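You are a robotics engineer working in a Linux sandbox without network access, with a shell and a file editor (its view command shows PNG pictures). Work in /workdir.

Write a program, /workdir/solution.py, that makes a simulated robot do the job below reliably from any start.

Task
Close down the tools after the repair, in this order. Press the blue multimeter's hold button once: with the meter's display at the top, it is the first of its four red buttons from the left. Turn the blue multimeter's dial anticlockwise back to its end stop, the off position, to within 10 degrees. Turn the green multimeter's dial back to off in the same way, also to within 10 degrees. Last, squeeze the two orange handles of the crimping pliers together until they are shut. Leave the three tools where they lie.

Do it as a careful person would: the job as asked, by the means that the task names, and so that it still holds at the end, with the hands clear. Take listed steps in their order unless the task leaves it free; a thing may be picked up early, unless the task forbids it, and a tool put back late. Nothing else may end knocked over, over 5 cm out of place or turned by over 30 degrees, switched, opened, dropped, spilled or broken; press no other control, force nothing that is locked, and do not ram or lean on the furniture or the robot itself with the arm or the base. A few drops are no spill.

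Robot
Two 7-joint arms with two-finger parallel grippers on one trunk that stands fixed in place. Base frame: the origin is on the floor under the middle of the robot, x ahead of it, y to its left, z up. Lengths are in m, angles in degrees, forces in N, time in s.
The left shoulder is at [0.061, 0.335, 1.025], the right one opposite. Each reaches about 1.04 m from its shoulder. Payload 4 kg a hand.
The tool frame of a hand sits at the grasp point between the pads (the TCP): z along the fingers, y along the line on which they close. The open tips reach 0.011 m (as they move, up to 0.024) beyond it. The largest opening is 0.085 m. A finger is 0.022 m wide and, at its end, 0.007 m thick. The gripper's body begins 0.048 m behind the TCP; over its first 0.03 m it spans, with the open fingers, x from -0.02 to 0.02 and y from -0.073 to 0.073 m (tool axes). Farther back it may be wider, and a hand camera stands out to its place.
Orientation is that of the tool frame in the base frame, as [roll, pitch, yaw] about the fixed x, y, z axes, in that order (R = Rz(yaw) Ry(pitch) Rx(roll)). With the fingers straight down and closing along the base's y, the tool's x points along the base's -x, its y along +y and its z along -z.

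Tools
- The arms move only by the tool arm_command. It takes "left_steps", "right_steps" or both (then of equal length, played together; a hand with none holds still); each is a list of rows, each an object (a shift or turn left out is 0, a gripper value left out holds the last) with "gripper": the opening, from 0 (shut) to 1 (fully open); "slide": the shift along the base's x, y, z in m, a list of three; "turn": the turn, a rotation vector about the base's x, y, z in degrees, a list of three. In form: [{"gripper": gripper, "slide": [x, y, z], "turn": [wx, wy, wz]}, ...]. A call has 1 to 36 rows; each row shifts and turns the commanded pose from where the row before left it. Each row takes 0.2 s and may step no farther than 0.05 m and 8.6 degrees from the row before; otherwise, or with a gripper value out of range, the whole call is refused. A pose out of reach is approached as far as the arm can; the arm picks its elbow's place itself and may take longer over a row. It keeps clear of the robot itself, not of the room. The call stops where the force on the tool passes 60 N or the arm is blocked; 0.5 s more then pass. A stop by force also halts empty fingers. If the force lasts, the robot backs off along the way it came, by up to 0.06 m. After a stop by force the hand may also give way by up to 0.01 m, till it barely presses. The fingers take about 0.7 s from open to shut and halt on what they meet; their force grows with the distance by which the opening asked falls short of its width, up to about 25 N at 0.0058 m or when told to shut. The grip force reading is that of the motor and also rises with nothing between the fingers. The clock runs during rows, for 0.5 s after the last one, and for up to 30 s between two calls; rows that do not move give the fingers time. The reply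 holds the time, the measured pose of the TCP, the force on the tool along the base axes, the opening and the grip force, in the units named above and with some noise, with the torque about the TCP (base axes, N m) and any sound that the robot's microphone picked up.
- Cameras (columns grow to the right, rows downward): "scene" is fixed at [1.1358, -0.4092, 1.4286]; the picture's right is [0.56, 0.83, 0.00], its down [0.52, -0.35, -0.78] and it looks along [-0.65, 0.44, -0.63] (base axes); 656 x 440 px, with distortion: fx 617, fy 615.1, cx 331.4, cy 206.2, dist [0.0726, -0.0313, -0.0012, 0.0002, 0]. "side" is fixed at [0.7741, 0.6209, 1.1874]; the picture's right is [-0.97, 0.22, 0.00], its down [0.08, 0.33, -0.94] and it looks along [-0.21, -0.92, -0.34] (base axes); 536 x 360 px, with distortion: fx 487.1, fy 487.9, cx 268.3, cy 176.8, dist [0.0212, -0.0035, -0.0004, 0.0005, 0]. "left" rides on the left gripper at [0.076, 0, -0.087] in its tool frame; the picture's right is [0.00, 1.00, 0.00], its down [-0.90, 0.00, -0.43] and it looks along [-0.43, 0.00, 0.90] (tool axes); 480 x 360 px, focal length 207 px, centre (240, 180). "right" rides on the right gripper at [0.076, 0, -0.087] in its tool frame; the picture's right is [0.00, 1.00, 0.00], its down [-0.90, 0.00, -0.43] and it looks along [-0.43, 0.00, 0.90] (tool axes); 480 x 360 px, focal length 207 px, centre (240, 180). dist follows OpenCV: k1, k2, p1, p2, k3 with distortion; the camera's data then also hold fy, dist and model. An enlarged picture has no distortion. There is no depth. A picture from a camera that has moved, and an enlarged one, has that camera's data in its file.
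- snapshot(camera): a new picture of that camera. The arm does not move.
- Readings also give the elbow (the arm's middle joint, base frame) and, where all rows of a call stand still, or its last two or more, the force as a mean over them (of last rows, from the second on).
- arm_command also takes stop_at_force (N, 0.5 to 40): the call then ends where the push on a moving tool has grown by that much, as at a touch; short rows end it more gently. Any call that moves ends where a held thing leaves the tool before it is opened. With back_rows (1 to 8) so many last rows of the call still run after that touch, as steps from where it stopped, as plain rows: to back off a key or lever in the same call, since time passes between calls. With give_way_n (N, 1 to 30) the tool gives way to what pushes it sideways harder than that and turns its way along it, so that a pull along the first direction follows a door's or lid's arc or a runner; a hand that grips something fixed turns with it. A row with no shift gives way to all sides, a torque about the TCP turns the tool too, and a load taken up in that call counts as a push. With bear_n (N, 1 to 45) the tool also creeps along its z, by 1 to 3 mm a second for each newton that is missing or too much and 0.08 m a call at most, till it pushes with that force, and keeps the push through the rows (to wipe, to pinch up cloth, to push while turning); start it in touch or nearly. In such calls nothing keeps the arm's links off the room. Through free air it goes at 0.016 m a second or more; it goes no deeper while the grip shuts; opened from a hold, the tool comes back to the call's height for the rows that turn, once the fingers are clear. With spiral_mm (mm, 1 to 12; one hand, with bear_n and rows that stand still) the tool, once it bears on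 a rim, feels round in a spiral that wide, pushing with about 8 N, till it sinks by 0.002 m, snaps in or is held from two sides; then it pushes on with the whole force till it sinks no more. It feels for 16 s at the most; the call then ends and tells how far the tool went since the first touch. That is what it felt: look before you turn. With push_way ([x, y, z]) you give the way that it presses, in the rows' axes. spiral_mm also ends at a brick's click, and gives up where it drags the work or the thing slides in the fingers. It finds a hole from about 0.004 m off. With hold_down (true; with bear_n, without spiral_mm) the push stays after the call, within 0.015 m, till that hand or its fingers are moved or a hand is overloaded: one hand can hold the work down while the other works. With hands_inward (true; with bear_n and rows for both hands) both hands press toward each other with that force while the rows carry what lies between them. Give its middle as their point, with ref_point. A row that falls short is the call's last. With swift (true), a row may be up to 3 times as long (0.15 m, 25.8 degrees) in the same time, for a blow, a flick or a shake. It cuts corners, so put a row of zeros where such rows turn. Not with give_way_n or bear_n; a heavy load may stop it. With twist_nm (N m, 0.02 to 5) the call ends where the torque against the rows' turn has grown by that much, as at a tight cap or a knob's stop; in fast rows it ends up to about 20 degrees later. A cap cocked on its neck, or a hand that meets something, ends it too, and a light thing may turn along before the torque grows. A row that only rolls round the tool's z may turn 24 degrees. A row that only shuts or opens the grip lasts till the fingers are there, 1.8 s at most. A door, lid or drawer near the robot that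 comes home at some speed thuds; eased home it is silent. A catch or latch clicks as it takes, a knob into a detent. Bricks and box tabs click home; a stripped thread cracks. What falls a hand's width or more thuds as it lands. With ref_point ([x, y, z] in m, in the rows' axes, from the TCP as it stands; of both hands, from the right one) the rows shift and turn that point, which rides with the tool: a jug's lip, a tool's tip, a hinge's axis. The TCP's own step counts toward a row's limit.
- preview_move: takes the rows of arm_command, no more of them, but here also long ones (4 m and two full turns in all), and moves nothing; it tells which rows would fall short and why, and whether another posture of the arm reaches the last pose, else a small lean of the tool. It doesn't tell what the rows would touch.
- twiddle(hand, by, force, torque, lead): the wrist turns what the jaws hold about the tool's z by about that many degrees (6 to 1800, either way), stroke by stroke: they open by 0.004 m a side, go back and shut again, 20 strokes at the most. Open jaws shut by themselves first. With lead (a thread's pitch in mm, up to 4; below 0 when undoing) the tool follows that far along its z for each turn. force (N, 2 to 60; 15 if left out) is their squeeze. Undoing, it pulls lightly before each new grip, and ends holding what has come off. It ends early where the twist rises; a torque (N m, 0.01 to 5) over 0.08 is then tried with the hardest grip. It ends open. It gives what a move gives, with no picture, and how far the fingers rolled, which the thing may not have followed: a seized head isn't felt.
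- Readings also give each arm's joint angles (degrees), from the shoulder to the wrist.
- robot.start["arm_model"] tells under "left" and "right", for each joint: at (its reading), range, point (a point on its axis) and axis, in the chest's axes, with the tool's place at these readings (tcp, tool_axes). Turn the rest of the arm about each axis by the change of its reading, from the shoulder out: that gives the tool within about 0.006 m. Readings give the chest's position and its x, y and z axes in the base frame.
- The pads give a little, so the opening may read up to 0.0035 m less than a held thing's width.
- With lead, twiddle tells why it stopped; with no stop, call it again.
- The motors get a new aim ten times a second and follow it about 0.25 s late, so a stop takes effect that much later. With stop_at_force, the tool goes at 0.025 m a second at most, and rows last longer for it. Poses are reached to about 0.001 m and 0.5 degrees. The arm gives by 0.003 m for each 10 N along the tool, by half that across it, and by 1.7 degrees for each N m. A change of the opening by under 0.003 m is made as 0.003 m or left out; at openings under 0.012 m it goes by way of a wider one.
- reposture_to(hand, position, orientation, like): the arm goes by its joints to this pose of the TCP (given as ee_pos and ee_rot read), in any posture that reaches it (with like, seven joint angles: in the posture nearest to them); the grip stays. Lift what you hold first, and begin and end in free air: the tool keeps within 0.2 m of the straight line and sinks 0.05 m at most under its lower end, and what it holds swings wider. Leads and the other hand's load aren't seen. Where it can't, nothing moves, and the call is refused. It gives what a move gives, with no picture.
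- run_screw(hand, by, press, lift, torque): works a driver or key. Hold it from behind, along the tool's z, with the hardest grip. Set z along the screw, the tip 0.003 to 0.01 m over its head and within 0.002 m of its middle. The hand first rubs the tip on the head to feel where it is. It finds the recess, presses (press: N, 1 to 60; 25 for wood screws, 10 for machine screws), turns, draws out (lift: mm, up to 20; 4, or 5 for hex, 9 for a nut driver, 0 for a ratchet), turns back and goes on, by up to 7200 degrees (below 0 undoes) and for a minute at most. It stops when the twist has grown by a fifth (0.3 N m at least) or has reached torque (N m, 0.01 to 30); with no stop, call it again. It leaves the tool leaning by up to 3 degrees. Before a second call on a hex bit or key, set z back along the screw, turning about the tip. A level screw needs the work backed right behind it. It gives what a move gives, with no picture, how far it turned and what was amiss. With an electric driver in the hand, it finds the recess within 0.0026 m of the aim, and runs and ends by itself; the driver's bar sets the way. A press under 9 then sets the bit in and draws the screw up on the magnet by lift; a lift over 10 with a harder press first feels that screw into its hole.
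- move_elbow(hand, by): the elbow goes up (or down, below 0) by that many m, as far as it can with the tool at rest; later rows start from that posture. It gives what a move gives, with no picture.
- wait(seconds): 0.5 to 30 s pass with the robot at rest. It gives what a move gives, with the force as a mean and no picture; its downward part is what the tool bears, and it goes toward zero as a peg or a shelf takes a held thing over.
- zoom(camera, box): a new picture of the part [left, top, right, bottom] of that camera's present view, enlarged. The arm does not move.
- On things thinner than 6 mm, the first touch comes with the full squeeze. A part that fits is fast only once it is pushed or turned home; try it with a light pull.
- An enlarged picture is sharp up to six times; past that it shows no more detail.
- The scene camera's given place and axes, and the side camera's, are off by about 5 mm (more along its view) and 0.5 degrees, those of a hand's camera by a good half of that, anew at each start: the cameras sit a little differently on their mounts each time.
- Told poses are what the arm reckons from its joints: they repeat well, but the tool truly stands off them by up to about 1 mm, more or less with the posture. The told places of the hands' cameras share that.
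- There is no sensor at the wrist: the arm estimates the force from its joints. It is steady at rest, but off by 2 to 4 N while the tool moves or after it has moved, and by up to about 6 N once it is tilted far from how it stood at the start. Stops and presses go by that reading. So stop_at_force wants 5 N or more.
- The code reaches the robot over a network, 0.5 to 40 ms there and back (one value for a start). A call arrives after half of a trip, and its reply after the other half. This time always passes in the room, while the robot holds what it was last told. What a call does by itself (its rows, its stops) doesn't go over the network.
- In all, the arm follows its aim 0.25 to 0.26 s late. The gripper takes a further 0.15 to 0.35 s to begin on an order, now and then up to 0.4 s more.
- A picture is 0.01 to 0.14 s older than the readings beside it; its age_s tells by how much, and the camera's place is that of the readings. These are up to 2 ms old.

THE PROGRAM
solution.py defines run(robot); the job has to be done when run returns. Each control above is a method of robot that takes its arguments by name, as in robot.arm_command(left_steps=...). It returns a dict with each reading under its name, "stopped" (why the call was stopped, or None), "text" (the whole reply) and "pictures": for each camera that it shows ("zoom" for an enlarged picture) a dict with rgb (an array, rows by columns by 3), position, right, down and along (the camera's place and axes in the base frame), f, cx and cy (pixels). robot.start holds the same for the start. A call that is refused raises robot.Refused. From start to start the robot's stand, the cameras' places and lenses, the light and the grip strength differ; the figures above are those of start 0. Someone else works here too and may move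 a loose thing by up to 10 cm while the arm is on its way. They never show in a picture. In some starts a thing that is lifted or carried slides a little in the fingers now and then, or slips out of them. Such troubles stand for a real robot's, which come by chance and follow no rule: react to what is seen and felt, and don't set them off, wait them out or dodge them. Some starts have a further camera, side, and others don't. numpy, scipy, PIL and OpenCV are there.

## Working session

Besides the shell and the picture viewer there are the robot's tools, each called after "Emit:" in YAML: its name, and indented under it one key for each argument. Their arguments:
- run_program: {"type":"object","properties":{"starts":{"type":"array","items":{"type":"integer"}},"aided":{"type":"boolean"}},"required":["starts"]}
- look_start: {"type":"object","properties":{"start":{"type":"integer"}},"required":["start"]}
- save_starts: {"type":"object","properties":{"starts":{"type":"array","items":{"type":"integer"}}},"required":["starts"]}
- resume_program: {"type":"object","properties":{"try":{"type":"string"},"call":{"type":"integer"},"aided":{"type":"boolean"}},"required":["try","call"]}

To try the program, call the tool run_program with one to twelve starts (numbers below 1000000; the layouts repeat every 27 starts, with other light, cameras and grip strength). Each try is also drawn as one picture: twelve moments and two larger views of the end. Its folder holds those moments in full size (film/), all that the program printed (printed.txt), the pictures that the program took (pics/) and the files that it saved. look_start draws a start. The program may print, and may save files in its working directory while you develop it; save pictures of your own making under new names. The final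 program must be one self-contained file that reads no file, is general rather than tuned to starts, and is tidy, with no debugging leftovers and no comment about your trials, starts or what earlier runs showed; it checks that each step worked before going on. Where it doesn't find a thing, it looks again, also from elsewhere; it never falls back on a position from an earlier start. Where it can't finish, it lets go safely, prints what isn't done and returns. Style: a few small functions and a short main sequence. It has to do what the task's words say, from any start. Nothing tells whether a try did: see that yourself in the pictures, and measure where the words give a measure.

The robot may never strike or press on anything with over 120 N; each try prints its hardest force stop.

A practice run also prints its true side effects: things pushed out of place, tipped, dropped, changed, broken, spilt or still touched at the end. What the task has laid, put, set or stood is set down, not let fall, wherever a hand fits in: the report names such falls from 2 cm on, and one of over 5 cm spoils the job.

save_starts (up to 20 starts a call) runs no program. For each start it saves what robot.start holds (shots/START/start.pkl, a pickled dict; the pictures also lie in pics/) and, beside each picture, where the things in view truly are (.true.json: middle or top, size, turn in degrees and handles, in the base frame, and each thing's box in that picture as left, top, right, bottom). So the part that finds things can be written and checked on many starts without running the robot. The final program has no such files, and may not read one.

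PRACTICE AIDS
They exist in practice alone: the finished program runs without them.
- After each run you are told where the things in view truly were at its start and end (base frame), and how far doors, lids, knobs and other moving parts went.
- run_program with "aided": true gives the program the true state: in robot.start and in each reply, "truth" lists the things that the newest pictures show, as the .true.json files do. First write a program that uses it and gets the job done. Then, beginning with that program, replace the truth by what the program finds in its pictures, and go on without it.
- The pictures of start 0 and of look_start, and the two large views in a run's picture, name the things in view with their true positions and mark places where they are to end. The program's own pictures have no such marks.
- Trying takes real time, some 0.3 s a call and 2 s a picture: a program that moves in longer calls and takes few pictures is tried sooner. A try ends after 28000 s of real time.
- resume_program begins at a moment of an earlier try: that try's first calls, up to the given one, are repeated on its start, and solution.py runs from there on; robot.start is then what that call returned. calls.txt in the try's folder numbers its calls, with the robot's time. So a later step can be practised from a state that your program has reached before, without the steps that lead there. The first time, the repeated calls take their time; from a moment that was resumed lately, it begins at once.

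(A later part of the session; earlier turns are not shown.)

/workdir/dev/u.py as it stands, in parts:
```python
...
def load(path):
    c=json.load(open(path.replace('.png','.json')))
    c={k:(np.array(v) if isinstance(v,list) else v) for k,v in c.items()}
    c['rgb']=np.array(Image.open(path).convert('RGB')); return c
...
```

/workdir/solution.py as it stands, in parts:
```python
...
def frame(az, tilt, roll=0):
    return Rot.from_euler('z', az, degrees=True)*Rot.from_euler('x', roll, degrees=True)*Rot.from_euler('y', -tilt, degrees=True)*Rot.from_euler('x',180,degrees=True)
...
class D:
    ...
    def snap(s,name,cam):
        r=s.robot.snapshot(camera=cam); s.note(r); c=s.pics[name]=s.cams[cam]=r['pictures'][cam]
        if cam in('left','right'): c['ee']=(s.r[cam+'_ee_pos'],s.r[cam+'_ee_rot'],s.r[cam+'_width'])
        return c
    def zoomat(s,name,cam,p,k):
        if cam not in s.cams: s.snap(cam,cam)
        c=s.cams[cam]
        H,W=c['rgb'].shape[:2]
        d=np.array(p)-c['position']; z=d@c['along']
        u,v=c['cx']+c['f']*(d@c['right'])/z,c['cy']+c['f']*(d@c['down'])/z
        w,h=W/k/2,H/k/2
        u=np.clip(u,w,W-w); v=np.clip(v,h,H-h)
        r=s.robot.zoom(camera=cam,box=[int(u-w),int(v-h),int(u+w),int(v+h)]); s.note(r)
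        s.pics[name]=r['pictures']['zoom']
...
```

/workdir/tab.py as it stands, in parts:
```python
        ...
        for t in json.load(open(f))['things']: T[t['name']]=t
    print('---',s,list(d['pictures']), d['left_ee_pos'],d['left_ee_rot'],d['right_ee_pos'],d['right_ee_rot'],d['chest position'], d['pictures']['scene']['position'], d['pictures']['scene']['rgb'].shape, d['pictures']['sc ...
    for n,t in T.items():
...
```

```bash
cd /workdir && rm -rf runs/014*/pics && python3 -c "
import pickle
for s in range(14):
    d=pickle.load(open(f'shots/{s}/start.pkl','rb')); print(s,d['left_joint angles'],d['right_joint angles'])
" ; cat > sol.py <<'E'
"""Close down the bench tools: press HOLD, turn both meters off, shut the pliers.

Every step measures its tool from above with a hand camera, acts, and measures again.
Lengths are in m and angles in degrees. A tool's own frame has x along it (toward a
meter's display or the pliers' jaws), y to its left and z up.
"""
from collections import namedtuple
from functools import partial
from itertools import combinations, permutations, product

import cv2
import numpy as np
from numpy.linalg import norm
from scipy.ndimage import map_coordinates
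from scipy.spatial.transform import Rotation

# Gripper and hand camera, in the tool frame.
WIDEST, PAD_HALF_WIDTH, PAD_THICKNESS, PAD_ROUNDING = 0.085, 0.011, 0.007, 0.004
CAMERA_PLACE, CAMERA_PITCH = np.array([0.076, 0.0, -0.087]), 25.5

# Multimeter, from the dial's middle on its face.
METER_HEIGHT, BUTTON_ROW, BUTTON_PITCH, BUTTON_TOP = 0.038, 0.043, 0.0168, 0.0032
RING_RADIUS, BAR_TOP, HOLSTER_HALF_WIDTH = 0.0225, 0.014, 0.042
Grip = namedtuple("Grip", "width height setback")
BAR_SIDES, BAR_ENDS = Grip(0.008, 0.007, 0.005), Grip(0.039, 0.004, 0.003)
DISPLAY = (0.075, 0.030, 0.040)  # areas: x of the middle, half length, half width
READOUT = (0.074, 0.011, 0.028)

# Pliers, from the rivet at half their height.
PLIERS_HALF_HEIGHT, HANDLE_LENGTH, HANDLE_WIDTH, HANDLE_RADIUS = 0.008, 0.096, 0.023, 0.087
SHUT_SPREAD, SQUEEZE_AT = 22.0, 0.038
JAWS = (0.022, 0.035, 0.030)

UP = np.array([0.0, 0.0, 1.0])
LOOK_HEIGHT, HOVER = 0.21, 0.022
REST = (0.50, 0.05, 0.03)  # from a shoulder: ahead, outward, up
LOOKOUTS = [(0.61, -0.33, 0.0), (0.61, -0.1, 0.0), (0.74, -0.22, 0.02), (0.52, -0.2, 0.04),
            (0.66, 0.15, 0.02)]
TRIES = 5

Thing = namedtuple("Thing", "place heading angle view")
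Pose = namedtuple("Pose", "tcp rot")


class Failed(Exception):
    """A step cannot be finished."""


# ---------------------------------------------------------------- geometry

def bearing(vector):
    return np.degrees(np.arctan2(vector[1], vector[0]))


def wrap(angle):
    return (angle + 180) % 360 - 180


def on(thing, x, y, z=0.0):
    """Base-frame points for coordinates in a thing's own frame."""
    turn = Rotation.from_euler("z", thing.heading, degrees=True).as_matrix()
    return thing.place + np.stack(np.broadcast_arrays(x, y, z), -1) @ turn.T


def attitude(heading, tilt, lean=0.0):
    """Fingers down with the camera toward heading, tilted that way and leant to the left."""
    return Rotation.from_euler("ZXY", [heading, lean + 180, tilt], degrees=True)


def tip_length(opening):
    """How far the fingertips, which swing on links, stand beyond the TCP."""
    return np.sqrt(0.0572 ** 2 - (opening / 2 - 0.0058) ** 2) - 0.0332


def placing(tool_point, point, rot):
    return Pose(point - rot.apply(tool_point), rot)


def raised(pose, by):
    return Pose(pose.tcp + by * UP, pose.rot)


# ---------------------------------------------------------------- seeing

class View:
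    """A hand camera's picture, with the camera's place corrected."""

    def __init__(self, picture, correction):
        self.rgb = np.asarray(picture["rgb"], np.float32)
        self.axes = np.array([picture[key] for key in ("right", "down", "along")])
        self.eye = picture["position"] + correction @ self.axes
        self.f, self.middle = picture["f"], np.array([picture["cx"], picture["cy"]]) - 0.5

    def pixels(self, points):
        local = (points - self.eye) @ self.axes.T
        return self.middle + self.f * local[..., :2] / local[..., 2:]

    def colours(self, points):
        """Red, green and blue at these points, as logarithms."""
        where = np.moveaxis(self.pixels(points), -1, 0)[::-1]
        return np.log(8 + np.array([map_coordinates(self.rgb[..., k], where, order=1, mode="nearest")
                                    for k in range(3)]))

    def outlines(self, mask):
        """A mask's patches, as they would lie on a level plane 1 m under the camera."""
        contours = cv2.findContours(np.uint8(mask), cv2.RETR_LIST, cv2.CHAIN_APPROX_NONE)[0]
        outer = [c for c in contours if cv2.contourArea(c, oriented=True) < -12]
        for contour in sorted(outer, key=cv2.contourArea)[-40:]:
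            rays = np.c_[(contour[:, 0] - self.middle) / self.f, np.ones(len(contour))] @ self.axes
            yield np.float32(rays[:, :2] / -rays[:, 2:])

    def channels(self):
        return np.log(8 + cv2.GaussianBlur(self.rgb, (0, 0), 0.7)).transpose(2, 0, 1)


def shape(outline):
    """Middle, long axis, length and width of the rectangle most like an outline."""
    m = cv2.moments(outline * 1000)
    values, axes = np.linalg.eigh([[m["mu20"], m["mu11"]], [m["mu11"], m["mu02"]]])
    width, length = np.sqrt(12 * np.abs(values) / m["m00"]) / 1000
    return np.array([m["m10"], m["m01"]]) / m["m00"] / 1000, axes[:, 1], length, width


def button_rows(view):
    """Meter poses suggested by four red patches in an even row; their pitch gives the depth."""
    red, green, blue = view.channels()
    redness = np.minimum(red + blue - 2 * green, 1.5 * (red - blue))
    steps = np.array([1.5, 0.5, -0.5, -1.5])
    for level in (0.55, 0.4, 0.7, 0.28, 0.9):
        shapes = [shape(cv2.convexHull(o)) for o in view.outlines(redness > level)]
        middles, lengths = np.array([s[0] for s in shapes]), np.array([s[2] for s in shapes])
        for first, last in permutations(middles, 2):
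            pitch = norm(first - last) / 3
            gaps = norm(middles - np.linspace(first, last, 4)[:, None], axis=2)
            row = gaps.argmin(1)
            if gaps.min(1).max() < 0.06 * pitch and np.abs(lengths[row] / pitch - 0.8).max() < 0.2:
                left = steps @ middles[row] / (steps @ steps)
                middle = view.eye + np.r_[middles[row].mean(0), -1] * BUTTON_PITCH / norm(left)
                buttons = Thing(middle, bearing(left) - 90, None, view)
                yield buttons._replace(place=on(buttons, -BUTTON_ROW, 0, -BUTTON_TOP / 2))


def round_dial(meter, radii, height):
    """Colours on circles round the dial, for each degree clockwise from OFF."""
    angles = np.radians(np.arange(360))[:, None]
    return meter.view.colours(on(meter, radii * np.sin(angles), radii * np.cos(angles), height))


def dial_angle(meter):
    """How far clockwise from OFF the dial's white mark points, or None if it isn't seen."""
    mark = np.percentile(round_dial(meter, np.linspace(0.012, 0.018, 9), BAR_TOP).min(0), 25, axis=1)
    mark -= np.median(mark)
    near = mark.argmax() + np.arange(-12, 13)
    if mark.max() < 0.3:
        return None
    return wrap(np.average(near, weights=np.maximum(mark[near % 360] - mark.max() / 2, 0)) - 90) + 90


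def find_meter(colour, view):
    for meter in button_rows(view):
        disc, ring = round_dial(meter, np.array([0.7, 1.0]) * RING_RADIUS, 0.0)[2].T
        sides = on(meter, np.linspace(-0.01, 0.02, 9)[:, None], np.array([-1, 1]) * HOLSTER_HALF_WIDTH)
        _, green, blue = view.colours(sides)
        holster = "green" if np.median(green - blue) > 0 else "blue"
        angle = dial_angle(meter)
        if holster == colour and np.percentile(ring - disc, 30) > 0.2 and angle is not None:
            return meter._replace(angle=angle)
    return None


def find_pliers(bench_height, view):
    """Two orange handles that run together toward a rivet; the angle is 0 when they are shut."""
    red, green, blue = view.channels()
    depth = view.eye[2] - bench_height - PLIERS_HALF_HEIGHT
    found = []
    for level in np.arange(0.5, 1.8, 0.05):
        shapes = [shape(o * depth) for o in view.outlines((red - blue > level) & (green - blue > 0.12))]
        handles = [s for s in shapes if abs(s[2] - HANDLE_LENGTH) < 0.008 and abs(s[3] - HANDLE_WIDTH) < 0.006]
        for one, other in combinations(handles, 2):
            half, middle = (one[0] - other[0]) / 2, (one[0] + other[0]) / 2
            heading = bearing(half) - 90
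            slants = [wrap(2 * (bearing(s[1]) - heading)) / 2 for s in (one, other)]
            if norm(half) < 0.7 * HANDLE_RADIUS and abs(sum(slants)) < 8:
                pliers = Thing(view.eye + np.r_[middle, -depth], heading + 180 * (slants[0] > slants[1]),
                               abs(slants[0] - slants[1]) - SHUT_SPREAD, view)
                rivet = on(pliers, np.sqrt(HANDLE_RADIUS ** 2 - half @ half), 0)
                misfit = norm(np.subtract([one[2:], other[2:]], [HANDLE_LENGTH, HANDLE_WIDTH]))
                found.append((misfit, pliers._replace(place=rivet)))
    return min(found, key=lambda entry: entry[0])[1] if found else None


def likeness(before, after, area, slack=0.003):
    """Correlation of the fine detail in an area of a thing between two sightings."""
    def detail(thing, margin):
        x, y = (np.arange(-half - margin, half + margin, 0.0005) for half in area[1:])
        grey = np.float32(thing.view.colours(on(thing, area[0] + x[:, None], y)).mean(0))
        return cv2.GaussianBlur(grey, (0, 0), 1.5) - cv2.GaussianBlur(grey, (0, 0), 5)
    return cv2.matchTemplate(detail(after, slack), detail(before, 0), cv2.TM_CCOEFF_NORMED).max()


def pad_edges(opening):
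    """Tool-frame points on the open pads' outline, and the directions that lead off the pads."""
    tip, flat = tip_length(opening), PAD_HALF_WIDTH - PAD_ROUNDING
    crest = np.array([0.83, 0.0, 0.56])
    edges = []
    for side, share in product((-1, 1), np.linspace(0.05, 0.95, 8)):
        y = side * opening / 2
        edges += [([flat * (2 * share - 1), y, tip], [0, -side, 0]),
                  ([-PAD_HALF_WIDTH, y, tip - PAD_ROUNDING - 0.02 * share], [0, -side, 0]),
                  ([flat, y + side * share * PAD_THICKNESS, tip - PAD_ROUNDING] + PAD_ROUNDING * crest, crest)]
    return np.array(edges, float).transpose(1, 0, 2)


def camera_error(view, pose, opening):
    """The camera's shift that lays the pads' outline on their dark edges, and how well it fits."""
    points, outward = (pose.rot.apply(part) for part in pad_edges(opening))
    best = np.zeros(3)
    for step, count, gap in ((0.001, 12, 0.0008), (0.0002, 8, 0.0003)):
        shifts = best + step * np.array(list(product(range(-count, count + 1), repeat=3)))
        seen = pose.tcp + points - (shifts @ view.axes)[:, None]
        contrast = (view.colours(seen + gap * outward) - view.colours(seen - gap * outward)).mean(0)
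        fit = np.tanh(1.5 * contrast).mean(1)
        best = shifts[fit.argmax()]
    return best, fit.max()


# ---------------------------------------------------------------- moving

class Hand:
    """One arm with its gripper and camera."""

    def __init__(self, robot, side):
        self.robot, self.side, self.reply = robot, side, robot.start
        self.correction = np.zeros(3)
        model = robot.start["arm_model"][side]
        shoulder, elbow, wrist = np.array(model["point"])[[1, 3, 5]]
        self.shoulder = shoulder + robot.start["chest position"]
        self.span = norm(elbow - shoulder) + norm(wrist - elbow)
        self.length = norm(model["tcp"] - wrist)
        self.unwinding = -np.sign(model["at"][6]) * np.array(model["axis"][6])

    @property
    def pose(self):
        return Pose(np.array(self.reply[self.side + "_ee_pos"]),
                    Rotation.from_euler("xyz", self.reply[self.side + "_ee_rot"], degrees=True))

    @property
    def opening(self):
        return self.reply[self.side + "_width"]

    def reaches(self, pose):
        wrist = pose.tcp + HOVER * UP - pose.rot.apply([0, 0, self.length])
        return norm(wrist - self.shoulder) < self.span - 0.008

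    def play(self, rows, **options):
        """Run rows; False if they were stopped."""
        self.reply = self.robot.arm_command(**{self.side + "_steps": rows}, **options)
        return not self.reply["stopped"]

    def travel(self, shift, turn=(0, 0, 0), step=0.035, swing=7.0, **options):
        count = int(np.ceil(max(norm(shift) / step, norm(turn) / swing, 1)))
        row = {"slide": (np.array(shift) / count).tolist(), "turn": (np.array(turn) / count).tolist()}
        return self.play([row] * min(count, 35) + [{}], **options)

    def move(self, pose, within=0.0012, **options):
        """Go to a pose and take out what error is left; False if something is in the way."""
        for _ in range(3):
            turn = (pose.rot * self.pose.rot.inv()).as_rotvec(degrees=True)
            if norm(pose.tcp - self.pose.tcp) < within and norm(turn) < 1.5:
                break
            if not self.travel(pose.tcp - self.pose.tcp, turn, **options):
                return False
        return norm(pose.tcp - self.pose.tcp) < within + 0.002

    def lower(self, pose):
        return self.move(pose, within=0.002, step=0.003, stop_at_force=9)

    def grip(self, opening, rise=0.0):
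        self.play([{"gripper": float(np.clip(opening / WIDEST, 0, 1)), "slide": [0, 0, float(rise)]}, {}, {}])

    def let_go(self):
        self.grip(self.opening + 0.012)
        self.travel(HOVER * UP, step=0.008)

    def station(self, offset):
        """Look straight down from a place given from the shoulder."""
        tcp = self.shoulder + np.multiply(offset, [1, np.sign(self.shoulder[1]), 1])
        if self.pose.tcp[2] < tcp[2] - 0.05:
            self.move(Pose(np.r_[self.pose.tcp[:2] - [0.05, 0], tcp[2] - 0.03], attitude(0, 35)), within=0.02)
        return self.move(Pose(tcp, attitude(0, CAMERA_PITCH)), within=0.01)

    def look(self):
        return View(self.robot.snapshot(camera=self.side)["pictures"][self.side], self.correction)

    def zoom(self, pixel, times=2.0):
        size = np.array(self.robot.start["pictures"][self.side]["rgb"].shape[1::-1])
        corner = np.clip(pixel - size / times / 2, 0, size - size / times)
        box = [int(value) for value in (*corner, *(corner + size / times))]
        return View(self.robot.zoom(camera=self.side, box=box)["pictures"]["zoom"], self.correction)

    def get_ready(self):
        """Swing the camera to the far side, where tilting lifts it, and calibrate it on the pads."""
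        self.grip(WIDEST)
        self.travel(np.zeros(3), 90 * self.unwinding)
        for offset in [REST] + LOOKOUTS:
            self.station(offset)
            error, fit = camera_error(self.zoom(self.look().pixels(self.pose.tcp)), self.pose, self.opening)
            if fit > 0.35:
                self.correction = error
                self.station(REST)
                return
        raise Failed(f"the {self.side} camera does not show the fingertips clearly")


def bring_out(hands, hand):
    """Make this the working hand, first in the list, with the other one out of its way."""
    hands.sort(key=lambda other: other is not hand)
    hands[1].station(REST)


def search(hands, find):
    """Look over the bench from one place after another, in the whole view and in enlarged parts."""
    for offset, hand in product(LOOKOUTS, list(hands)):
        bring_out(hands, hand)
        hand.station(offset)
        hand.grip(WIDEST)
        view = hand.look()
        thing = find(view)
        for row, column in product((0.6, 1.1), (1.0, 0.5, 1.5)):
            thing = thing or find(hand.zoom(view.middle * [column, row]))
        if thing:
            return thing
    raise Failed("the tool is nowhere to be seen")


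def measure(hands, find, thing=None):
    """Measure a thing from right above with the nearer hand; search for it if it isn't there."""
    for aside in (0.0, 0.0, 0.025, -0.025, 0.05, -0.05):
        thing = thing or search(hands, find)
        hand = min(hands, key=lambda h: norm(thing.place - h.shoulder) - 0.03 * (h is hands[0]))
        bring_out(hands, hand)
        poses = [placing(CAMERA_PLACE, on(thing, 0, aside, LOOK_HEIGHT), attitude(bearing(thing.place - hand.shoulder), tilt))
                 for tilt in CAMERA_PITCH + np.arange(0, 31, 5)]
        hand.move(next(filter(hand.reaches, poses), poses[-1]), within=0.005)
        hand.grip(WIDEST)
        wide = hand.look()
        seen = find(hand.zoom(wide.pixels(thing.place), 1.6))
        if seen and norm(seen.place[:2] - thing.place[:2]) < 0.02:
            return seen
        thing = seen or find(wide)
    raise Failed("the tool cannot be measured from above")


def approach(hand, pose, opening, thing, area):
    """Hover over a pose; True if the thing still lies where it was measured."""
    hand.grip(opening)
    return hand.move(raised(pose, HOVER), step=0.02) and likeness(thing, thing._replace(view=hand.look()), area) > 0.5


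def first_in_reach(hand, poses):
    for pose in filter(hand.reaches, poses):
        return pose
    raise Failed("the tool is out of reach")


# ---------------------------------------------------------------- the steps

def press_poses(hand, meter):
    """One fingertip corner on HOLD, with the rest of the tip away from the next button."""
    button = on(meter, BUTTON_ROW, 1.5 * BUTTON_PITCH, BUTTON_TOP)
    outward = bearing(button - hand.shoulder)
    side = 1 if abs(wrap(meter.heading - outward)) < 90 else -1
    corner = [-PAD_HALF_WIDTH, side * PAD_THICKNESS, tip_length(0)]
    return (placing(corner, button, attitude(outward - 20 * side, tilt, 15 * side)) for tilt in range(28, 56, 3))


def push_button(hand, pose):
    """Push steadily, and deeper if there is no click, then lift off; easing up would press twice."""
    free = hand.travel(pose.tcp - 0.007 * UP - hand.pose.tcp, step=0.0015, stop_at_force=25)
    if free and "click" not in hand.reply.get("heard", ""):
        hand.travel(-0.004 * UP, step=0.0015, stop_at_force=15)
    hand.travel(0.04 * UP, step=0.01)


def press_hold(hands, find, meter):
    for _ in range(TRIES):
        hand = hands[0]
        pose = first_in_reach(hand, press_poses(hand, meter))
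        ready = approach(hand, pose, 0.0, meter, DISPLAY) and hand.lower(raised(pose, 0.007))
        if ready:
            push_button(hand, pose)
        before, meter = meter, measure(hands, find, meter)
        if ready and likeness(before, meter, READOUT, slack=0.001) < 0.75:
            return meter
    raise Failed("the display does not answer to the hold button")


def dial_pose(meter, quarter, tilt, turned=0.0):
    """The grip across the bar's sides (even quarters) or its ends (odd quarters)."""
    grip = (BAR_SIDES, BAR_ENDS)[quarter % 2]
    heading = meter.heading + 90 - meter.angle + turned + 90 * quarter
    lowest = on(meter._replace(heading=heading), -grip.setback, 0, grip.height)
    return placing([-PAD_HALF_WIDTH, 0, tip_length(grip.width)], lowest, attitude(heading, tilt))


def plan_stroke(hand, meter):
    """Pose, grip and turn of the next stroke, at the least tilt at which strokes lead to OFF."""
    turns = np.linspace(0, meter.angle, 2 + int(meter.angle / 4))
    for tilt in range(20, 57, 3):
        reach = np.array([[hand.reaches(dial_pose(meter, quarter, tilt, turn)) for turn in turns]
                          for quarter in range(4)])
        if (reach[:, 1:] & reach[:, :-1]).any(0).all():
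            runs = reach.cumprod(1).sum(1)
            quarter = runs.argmax()
            return dial_pose(meter, quarter, tilt), (BAR_SIDES, BAR_ENDS)[quarter % 2], turns[runs.max() - 1]
    raise Failed("the dial is out of reach")


def turn_off(hands, find, meter):
    for _ in range(2 * TRIES):
        if meter.angle < 4:
            return meter
        hand = hands[0]
        pose, grip, turn = plan_stroke(hand, meter)
        if approach(hand, pose, grip.width + 0.012, meter, DISPLAY) and hand.lower(pose):
            hand.grip(grip.width - 0.008)
            if abs(hand.opening - grip.width) < 0.005:
                hand.travel(np.zeros(3), turn * UP, swing=3.5, stop_at_force=20,
                            ref_point=(meter.place - hand.pose.tcp).tolist())
            hand.let_go()
        meter = measure(hands, find, meter)
    raise Failed(f"the dial stays {meter.angle:.0f} degrees from off")


def squeeze_poses(hand, pliers):
    """The open fingers astride the handles and just above the bench, the most upright first."""
    outward = bearing(pliers.place - hand.shoulder)
    heading = pliers.heading + 180 * (abs(wrap(pliers.heading - outward)) > 120)
    ahead, left = np.cos(np.radians(outward - heading)), np.sin(np.radians(outward - heading))
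    for slope in range(40):
        rot = attitude(heading, slope * ahead, np.clip(slope * left, -9, 9))
        corners = [[x, y, 0] for x in (-PAD_HALF_WIDTH, PAD_HALF_WIDTH) for y in (-0.05, 0.05)]
        height = 0.0025 - rot.apply(corners)[:, 2].min() - PLIERS_HALF_HEIGHT
        yield placing([0, 0, tip_length(WIDEST)], on(pliers, -SQUEEZE_AT, 0, height), rot)


def squeeze(hand):
    """Shut the fingers till they stall, rising as their tips swing down."""
    for opening in np.arange(WIDEST - 0.005, 0.04, -0.005):
        hand.grip(opening, rise=tip_length(opening) - tip_length(opening + 0.005))
        if hand.opening > opening + 0.007:
            break


def shut_pliers(hands, find, pliers):
    for _ in range(TRIES):
        hand = hands[0]
        pose = first_in_reach(hand, squeeze_poses(hand, pliers))
        ready = approach(hand, pose, WIDEST, pliers, JAWS) and hand.lower(pose)
        if ready:
            squeeze(hand)
            hand.let_go()
        pliers = measure(hands, find, pliers)
        if ready and pliers.angle < 2.5:
            return pliers
    raise Failed(f"the pliers stay {pliers.angle:.0f} degrees open")


def close_down(hands):
    """Do the steps in their order, yielding after each one."""
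    for hand in hands:
        hand.get_ready()
    blue, green = partial(find_meter, "blue"), partial(find_meter, "green")
    meter = press_hold(hands, blue, measure(hands, blue))
    yield
    meter = turn_off(hands, blue, meter)
    yield
    turn_off(hands, green, measure(hands, green))
    yield
    pliers = partial(find_pliers, meter.place[2] - METER_HEIGHT)
    shut_pliers(hands, pliers, measure(hands, pliers))
    yield


def run(robot):
    hands = [Hand(robot, "right"), Hand(robot, "left")]
    to_do = ["press the hold button", "turn the blue meter off", "turn the green meter off", "shut the pliers"]
    try:
        for _ in close_down(hands):
            print("Done:", to_do.pop(0))
    except (Failed, robot.Refused) as reason:
        print(f"Not done: {', '.join(to_do)} ({reason})")
        hands[0].let_go()
    hands[0].station(REST)
E
cat > dev/shim.py <<'E'


# ---- dev shim
import inspect as _i
_LOG=open('log.txt','w')
def _p(*a): print(*a,file=_LOG,flush=True)
def _fmt(v):
    if isinstance(v,Thing): return f"Thing({np.round(v.place,4).tolist()}, h={wrap(v.heading):.1f}, a={v.angle:.1f})"
    if isinstance(v,Pose): return f"Pose({np.round(v.tcp,4).tolist()}, {np.round(wrap(v.rot.as_euler('xyz',degrees=True)-[180,0,0]),1).tolist()})"
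    if isinstance(v,Grip): return str(v.width)
    if isinstance(v,tuple): return ' '.join(_fmt(x) for x in v)
    if isinstance(v,(np.ndarray,float,np.floating)): return str(np.round(v,4))
    return str(v)
def _wrap(n):
    f=globals()[n]
    def g(*a,**k):
        r=f(*a,**k); _p(n,'->',_fmt(r)); return r
    globals()[n]=g
for _n in('camera_error','search','measure','likeness','first_in_reach','plan_stroke','approach'): _wrap(_n)
_play=Hand.play
def _play2(s,rows,**o):
    r=_play(s,rows,**o); R=s.reply
    T={t['name']:t for t in R.get('truth',[])}
    _p('   ',s.side,'/'.join(f.function for f in _i.stack()[1:4][::-1]),len(rows),f"t={R['time_s']}",_fmt(s.pose),'F',R[s.side+'_contact_force'],'w',s.opening,'q46',R[s.side+'_joint angles'][3:],R.get('heard',''),R['stopped'] or '',[v for k,v in R.items() if 'reach' in k] or '',[T[k]['now'] for k in T if 'dial' in k or 'handle' in k] or '')
    return r
Hand.play=_play2
E
cat sol.py dev/shim.py > solution.py
python3 - <<'E'
import sys; sys.path.insert(0,'/workdir')
from sol import *
import pickle
from dev.head import frame
print((attitude(20,30,15)*frame(20,30,15).inv()).magnitude())
Z=np.zeros(3)
P=pickle.load(open('runs/003_start0/pics.pkl','rb'))
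P5=pickle.load(open('runs/005_start0/pics.pkl','rb'))
def f(t): return t and (t.place.round(4),round(wrap(t.heading),1),round(t.angle,1))
for k,p in [(k,P[k]) for k in('top','top_blue','top_dial','low','pl','pl_z')]+[(k,P5[k]) for k in('before','after2','pl1','pl5','pl6')]:
    v=View(p,Z); print(k,f(find_meter('blue',v)),f(find_meter('green',v)),f(find_pliers(0.8,v)))
for k,p in(('open',P['pl_z']),('shut',P5['pl6'])):
    v=View(p,Z); r,g,b=v.channels()
    for l in(.7,.8,.9,1):
        print(k,l,[(s[0].round(4),round(bearing(s[1]),1),round(s[2],4),round(s[3],4)) for s in [shape(o*(v.eye[2]-0.808)) for o in v.outlines((r-b>l)&(g-b>.12))] if s[2]>0.05])
P=pickle.load(open('runs/008_start3/pics.pkl','rb'))
for k in('f0','f1','f2'):
    p=P[k]; print(camera_error(View(p,Z),Pose(np.array(p['ee'][0]),Rotation.from_euler('xyz',p['ee'][1],degrees=True)),p['ee'][2]))
E
```

```text
0 [13.6, 20.9, -24.5, 78.1, 8.5, 82.8, 142.2] [-45.9, 33.8, -80.9, 93.7, 33.6, 81.9, 141.4]
1 [7.8, 18.0, -28.1, 76.9, 8.4, 87.1, 144.9] [-23.3, 18.8, -61.2, 86.3, 16.5, 84.5, 141.8]
2 [13.7, 20.5, -24.8, 72.9, 8.5, 88.4, 142.6] [-42.4, 17.7, -77.1, 90.0, 17.4, 86.0, 144.7]
3 [-9.9, 20.6, -49.0, 87.2, 15.7, 79.4, 139.8] [-49.9, 28.0, -83.5, 82.8, 27.9, 93.2, 149.0]
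4 [5.7, 17.4, -29.2, 80.3, 8.4, 84.3, 145.4] [-31.6, 21.3, -74.4, 82.8, 20.4, 91.2, 138.7]
5 [-5.1, 29.3, -38.9, 78.5, 18.3, 78.5, 146.2] [-42.3, 32.6, -83.7, 81.3, 32.2, 93.9, 141.7]
6 [0.4, 30.0, -35.2, 73.4, 17.0, 81.7, 145.7] [-41.3, 33.3, -81.5, 85.3, 32.9, 89.3, 140.9]
7 [-7.7, 19.9, -47.8, 80.8, 14.6, 85.7, 140.5] [-8.2, 15.4, -42.3, 79.4, 10.3, 89.0, 146.8]
8 [-15.9, 24.3, -60.6, 86.9, 21.3, 81.2, 134.3] [-46.5, 22.9, -88.9, 87.1, 22.9, 92.1, 138.6]
9 [4.6, 19.5, -31.2, 86.3, 10.3, 77.2, 143.4] [-38.5, 26.8, -86.6, 87.7, 26.7, 90.3, 132.5]
10 [-9.3, 13.8, -39.0, 88.4, 8.8, 80.9, 149.5] [-4.3, 19.9, -42.1, 87.0, 13.5, 78.3, 141.2]
11 [0.2, 12.8, -28.8, 80.6, 6.2, 88.2, 151.4] [-29.9, 33.1, -68.4, 86.8, 31.0, 81.0, 139.9]
12 [18.2, 21.2, -20.7, 67.7, 7.3, 92.3, 142.7] [-30.7, 21.7, -72.0, 88.1, 20.6, 85.2, 138.2]
13 [-2.4, 10.8, -28.1, 85.4, 5.2, 85.0, 154.1] [-15.4, 30.5, -54.2, 77.0, 24.4, 84.6, 142.9]
1.2197462367390768e-16
top None None None
top_blue (array([ 0.7977, -0.0691,  0.8331]), np.float64(-0.4), np.float64(90.3)) None None
top_dial (array([ 0.7979, -0.0697,  0.8305]), np.float64(0.4), np.float64(88.6)) None None
low None None None
pl None None None
pl_z None None None
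before None None None
after2 None None None
pl1 None None None
pl5 None None None
pl6 None None None
open 0.7 [(array([0.0006, 0.1795]), np.float64(90.1), np.float64(0.4905), np.float64(0.0016))]
open 0.8 [(array([0.0006, 0.1722]), np.float64(90.1), np.float64(0.4801), np.float64(0.0016))]
open 0.9 [(array([0.0006, 0.2811]), np.float64(90.0), np.float64(0.7353), np.float64(0.0016))]
open 1 [(array([0.0006, 0.3194]), np.float64(90.0), np.float64(0.7544), np.float64(0.0016))]
shut 0.7 [(array([0.0009, 0.1209]), np.float64(90.1), np.float64(0.4141), np.float64(0.0009))]
shut 0.8 [(array([0.0009, 0.1164]), np.float64(90.1), np.float64(0.3939), np.float64(0.001))]
shut 0.9 [(array([0.0009, 0.1259]), np.float64(90.1), np.float64(0.4321), np.float64(0.0009))]
shut 1 [(array([0.0009, 0.2574]), np.float64(90.0), np.float64(0.7878), np.float64(0.0009))]
(array([0.002 , 0.0022, 0.003 ]), np.float32(0.7327747))
(array([0.0008, 0.0014, 0.0028]), np.float32(0.6361614))
(array([0.0008, 0.0014, 0.0024]), np.float32(0.6883791))/workdir/sol.py:120: RuntimeWarning: invalid value encountered in sqrt
  width, length = np.sqrt(12 * np.abs(values) / m["m00"]) / 1000
```

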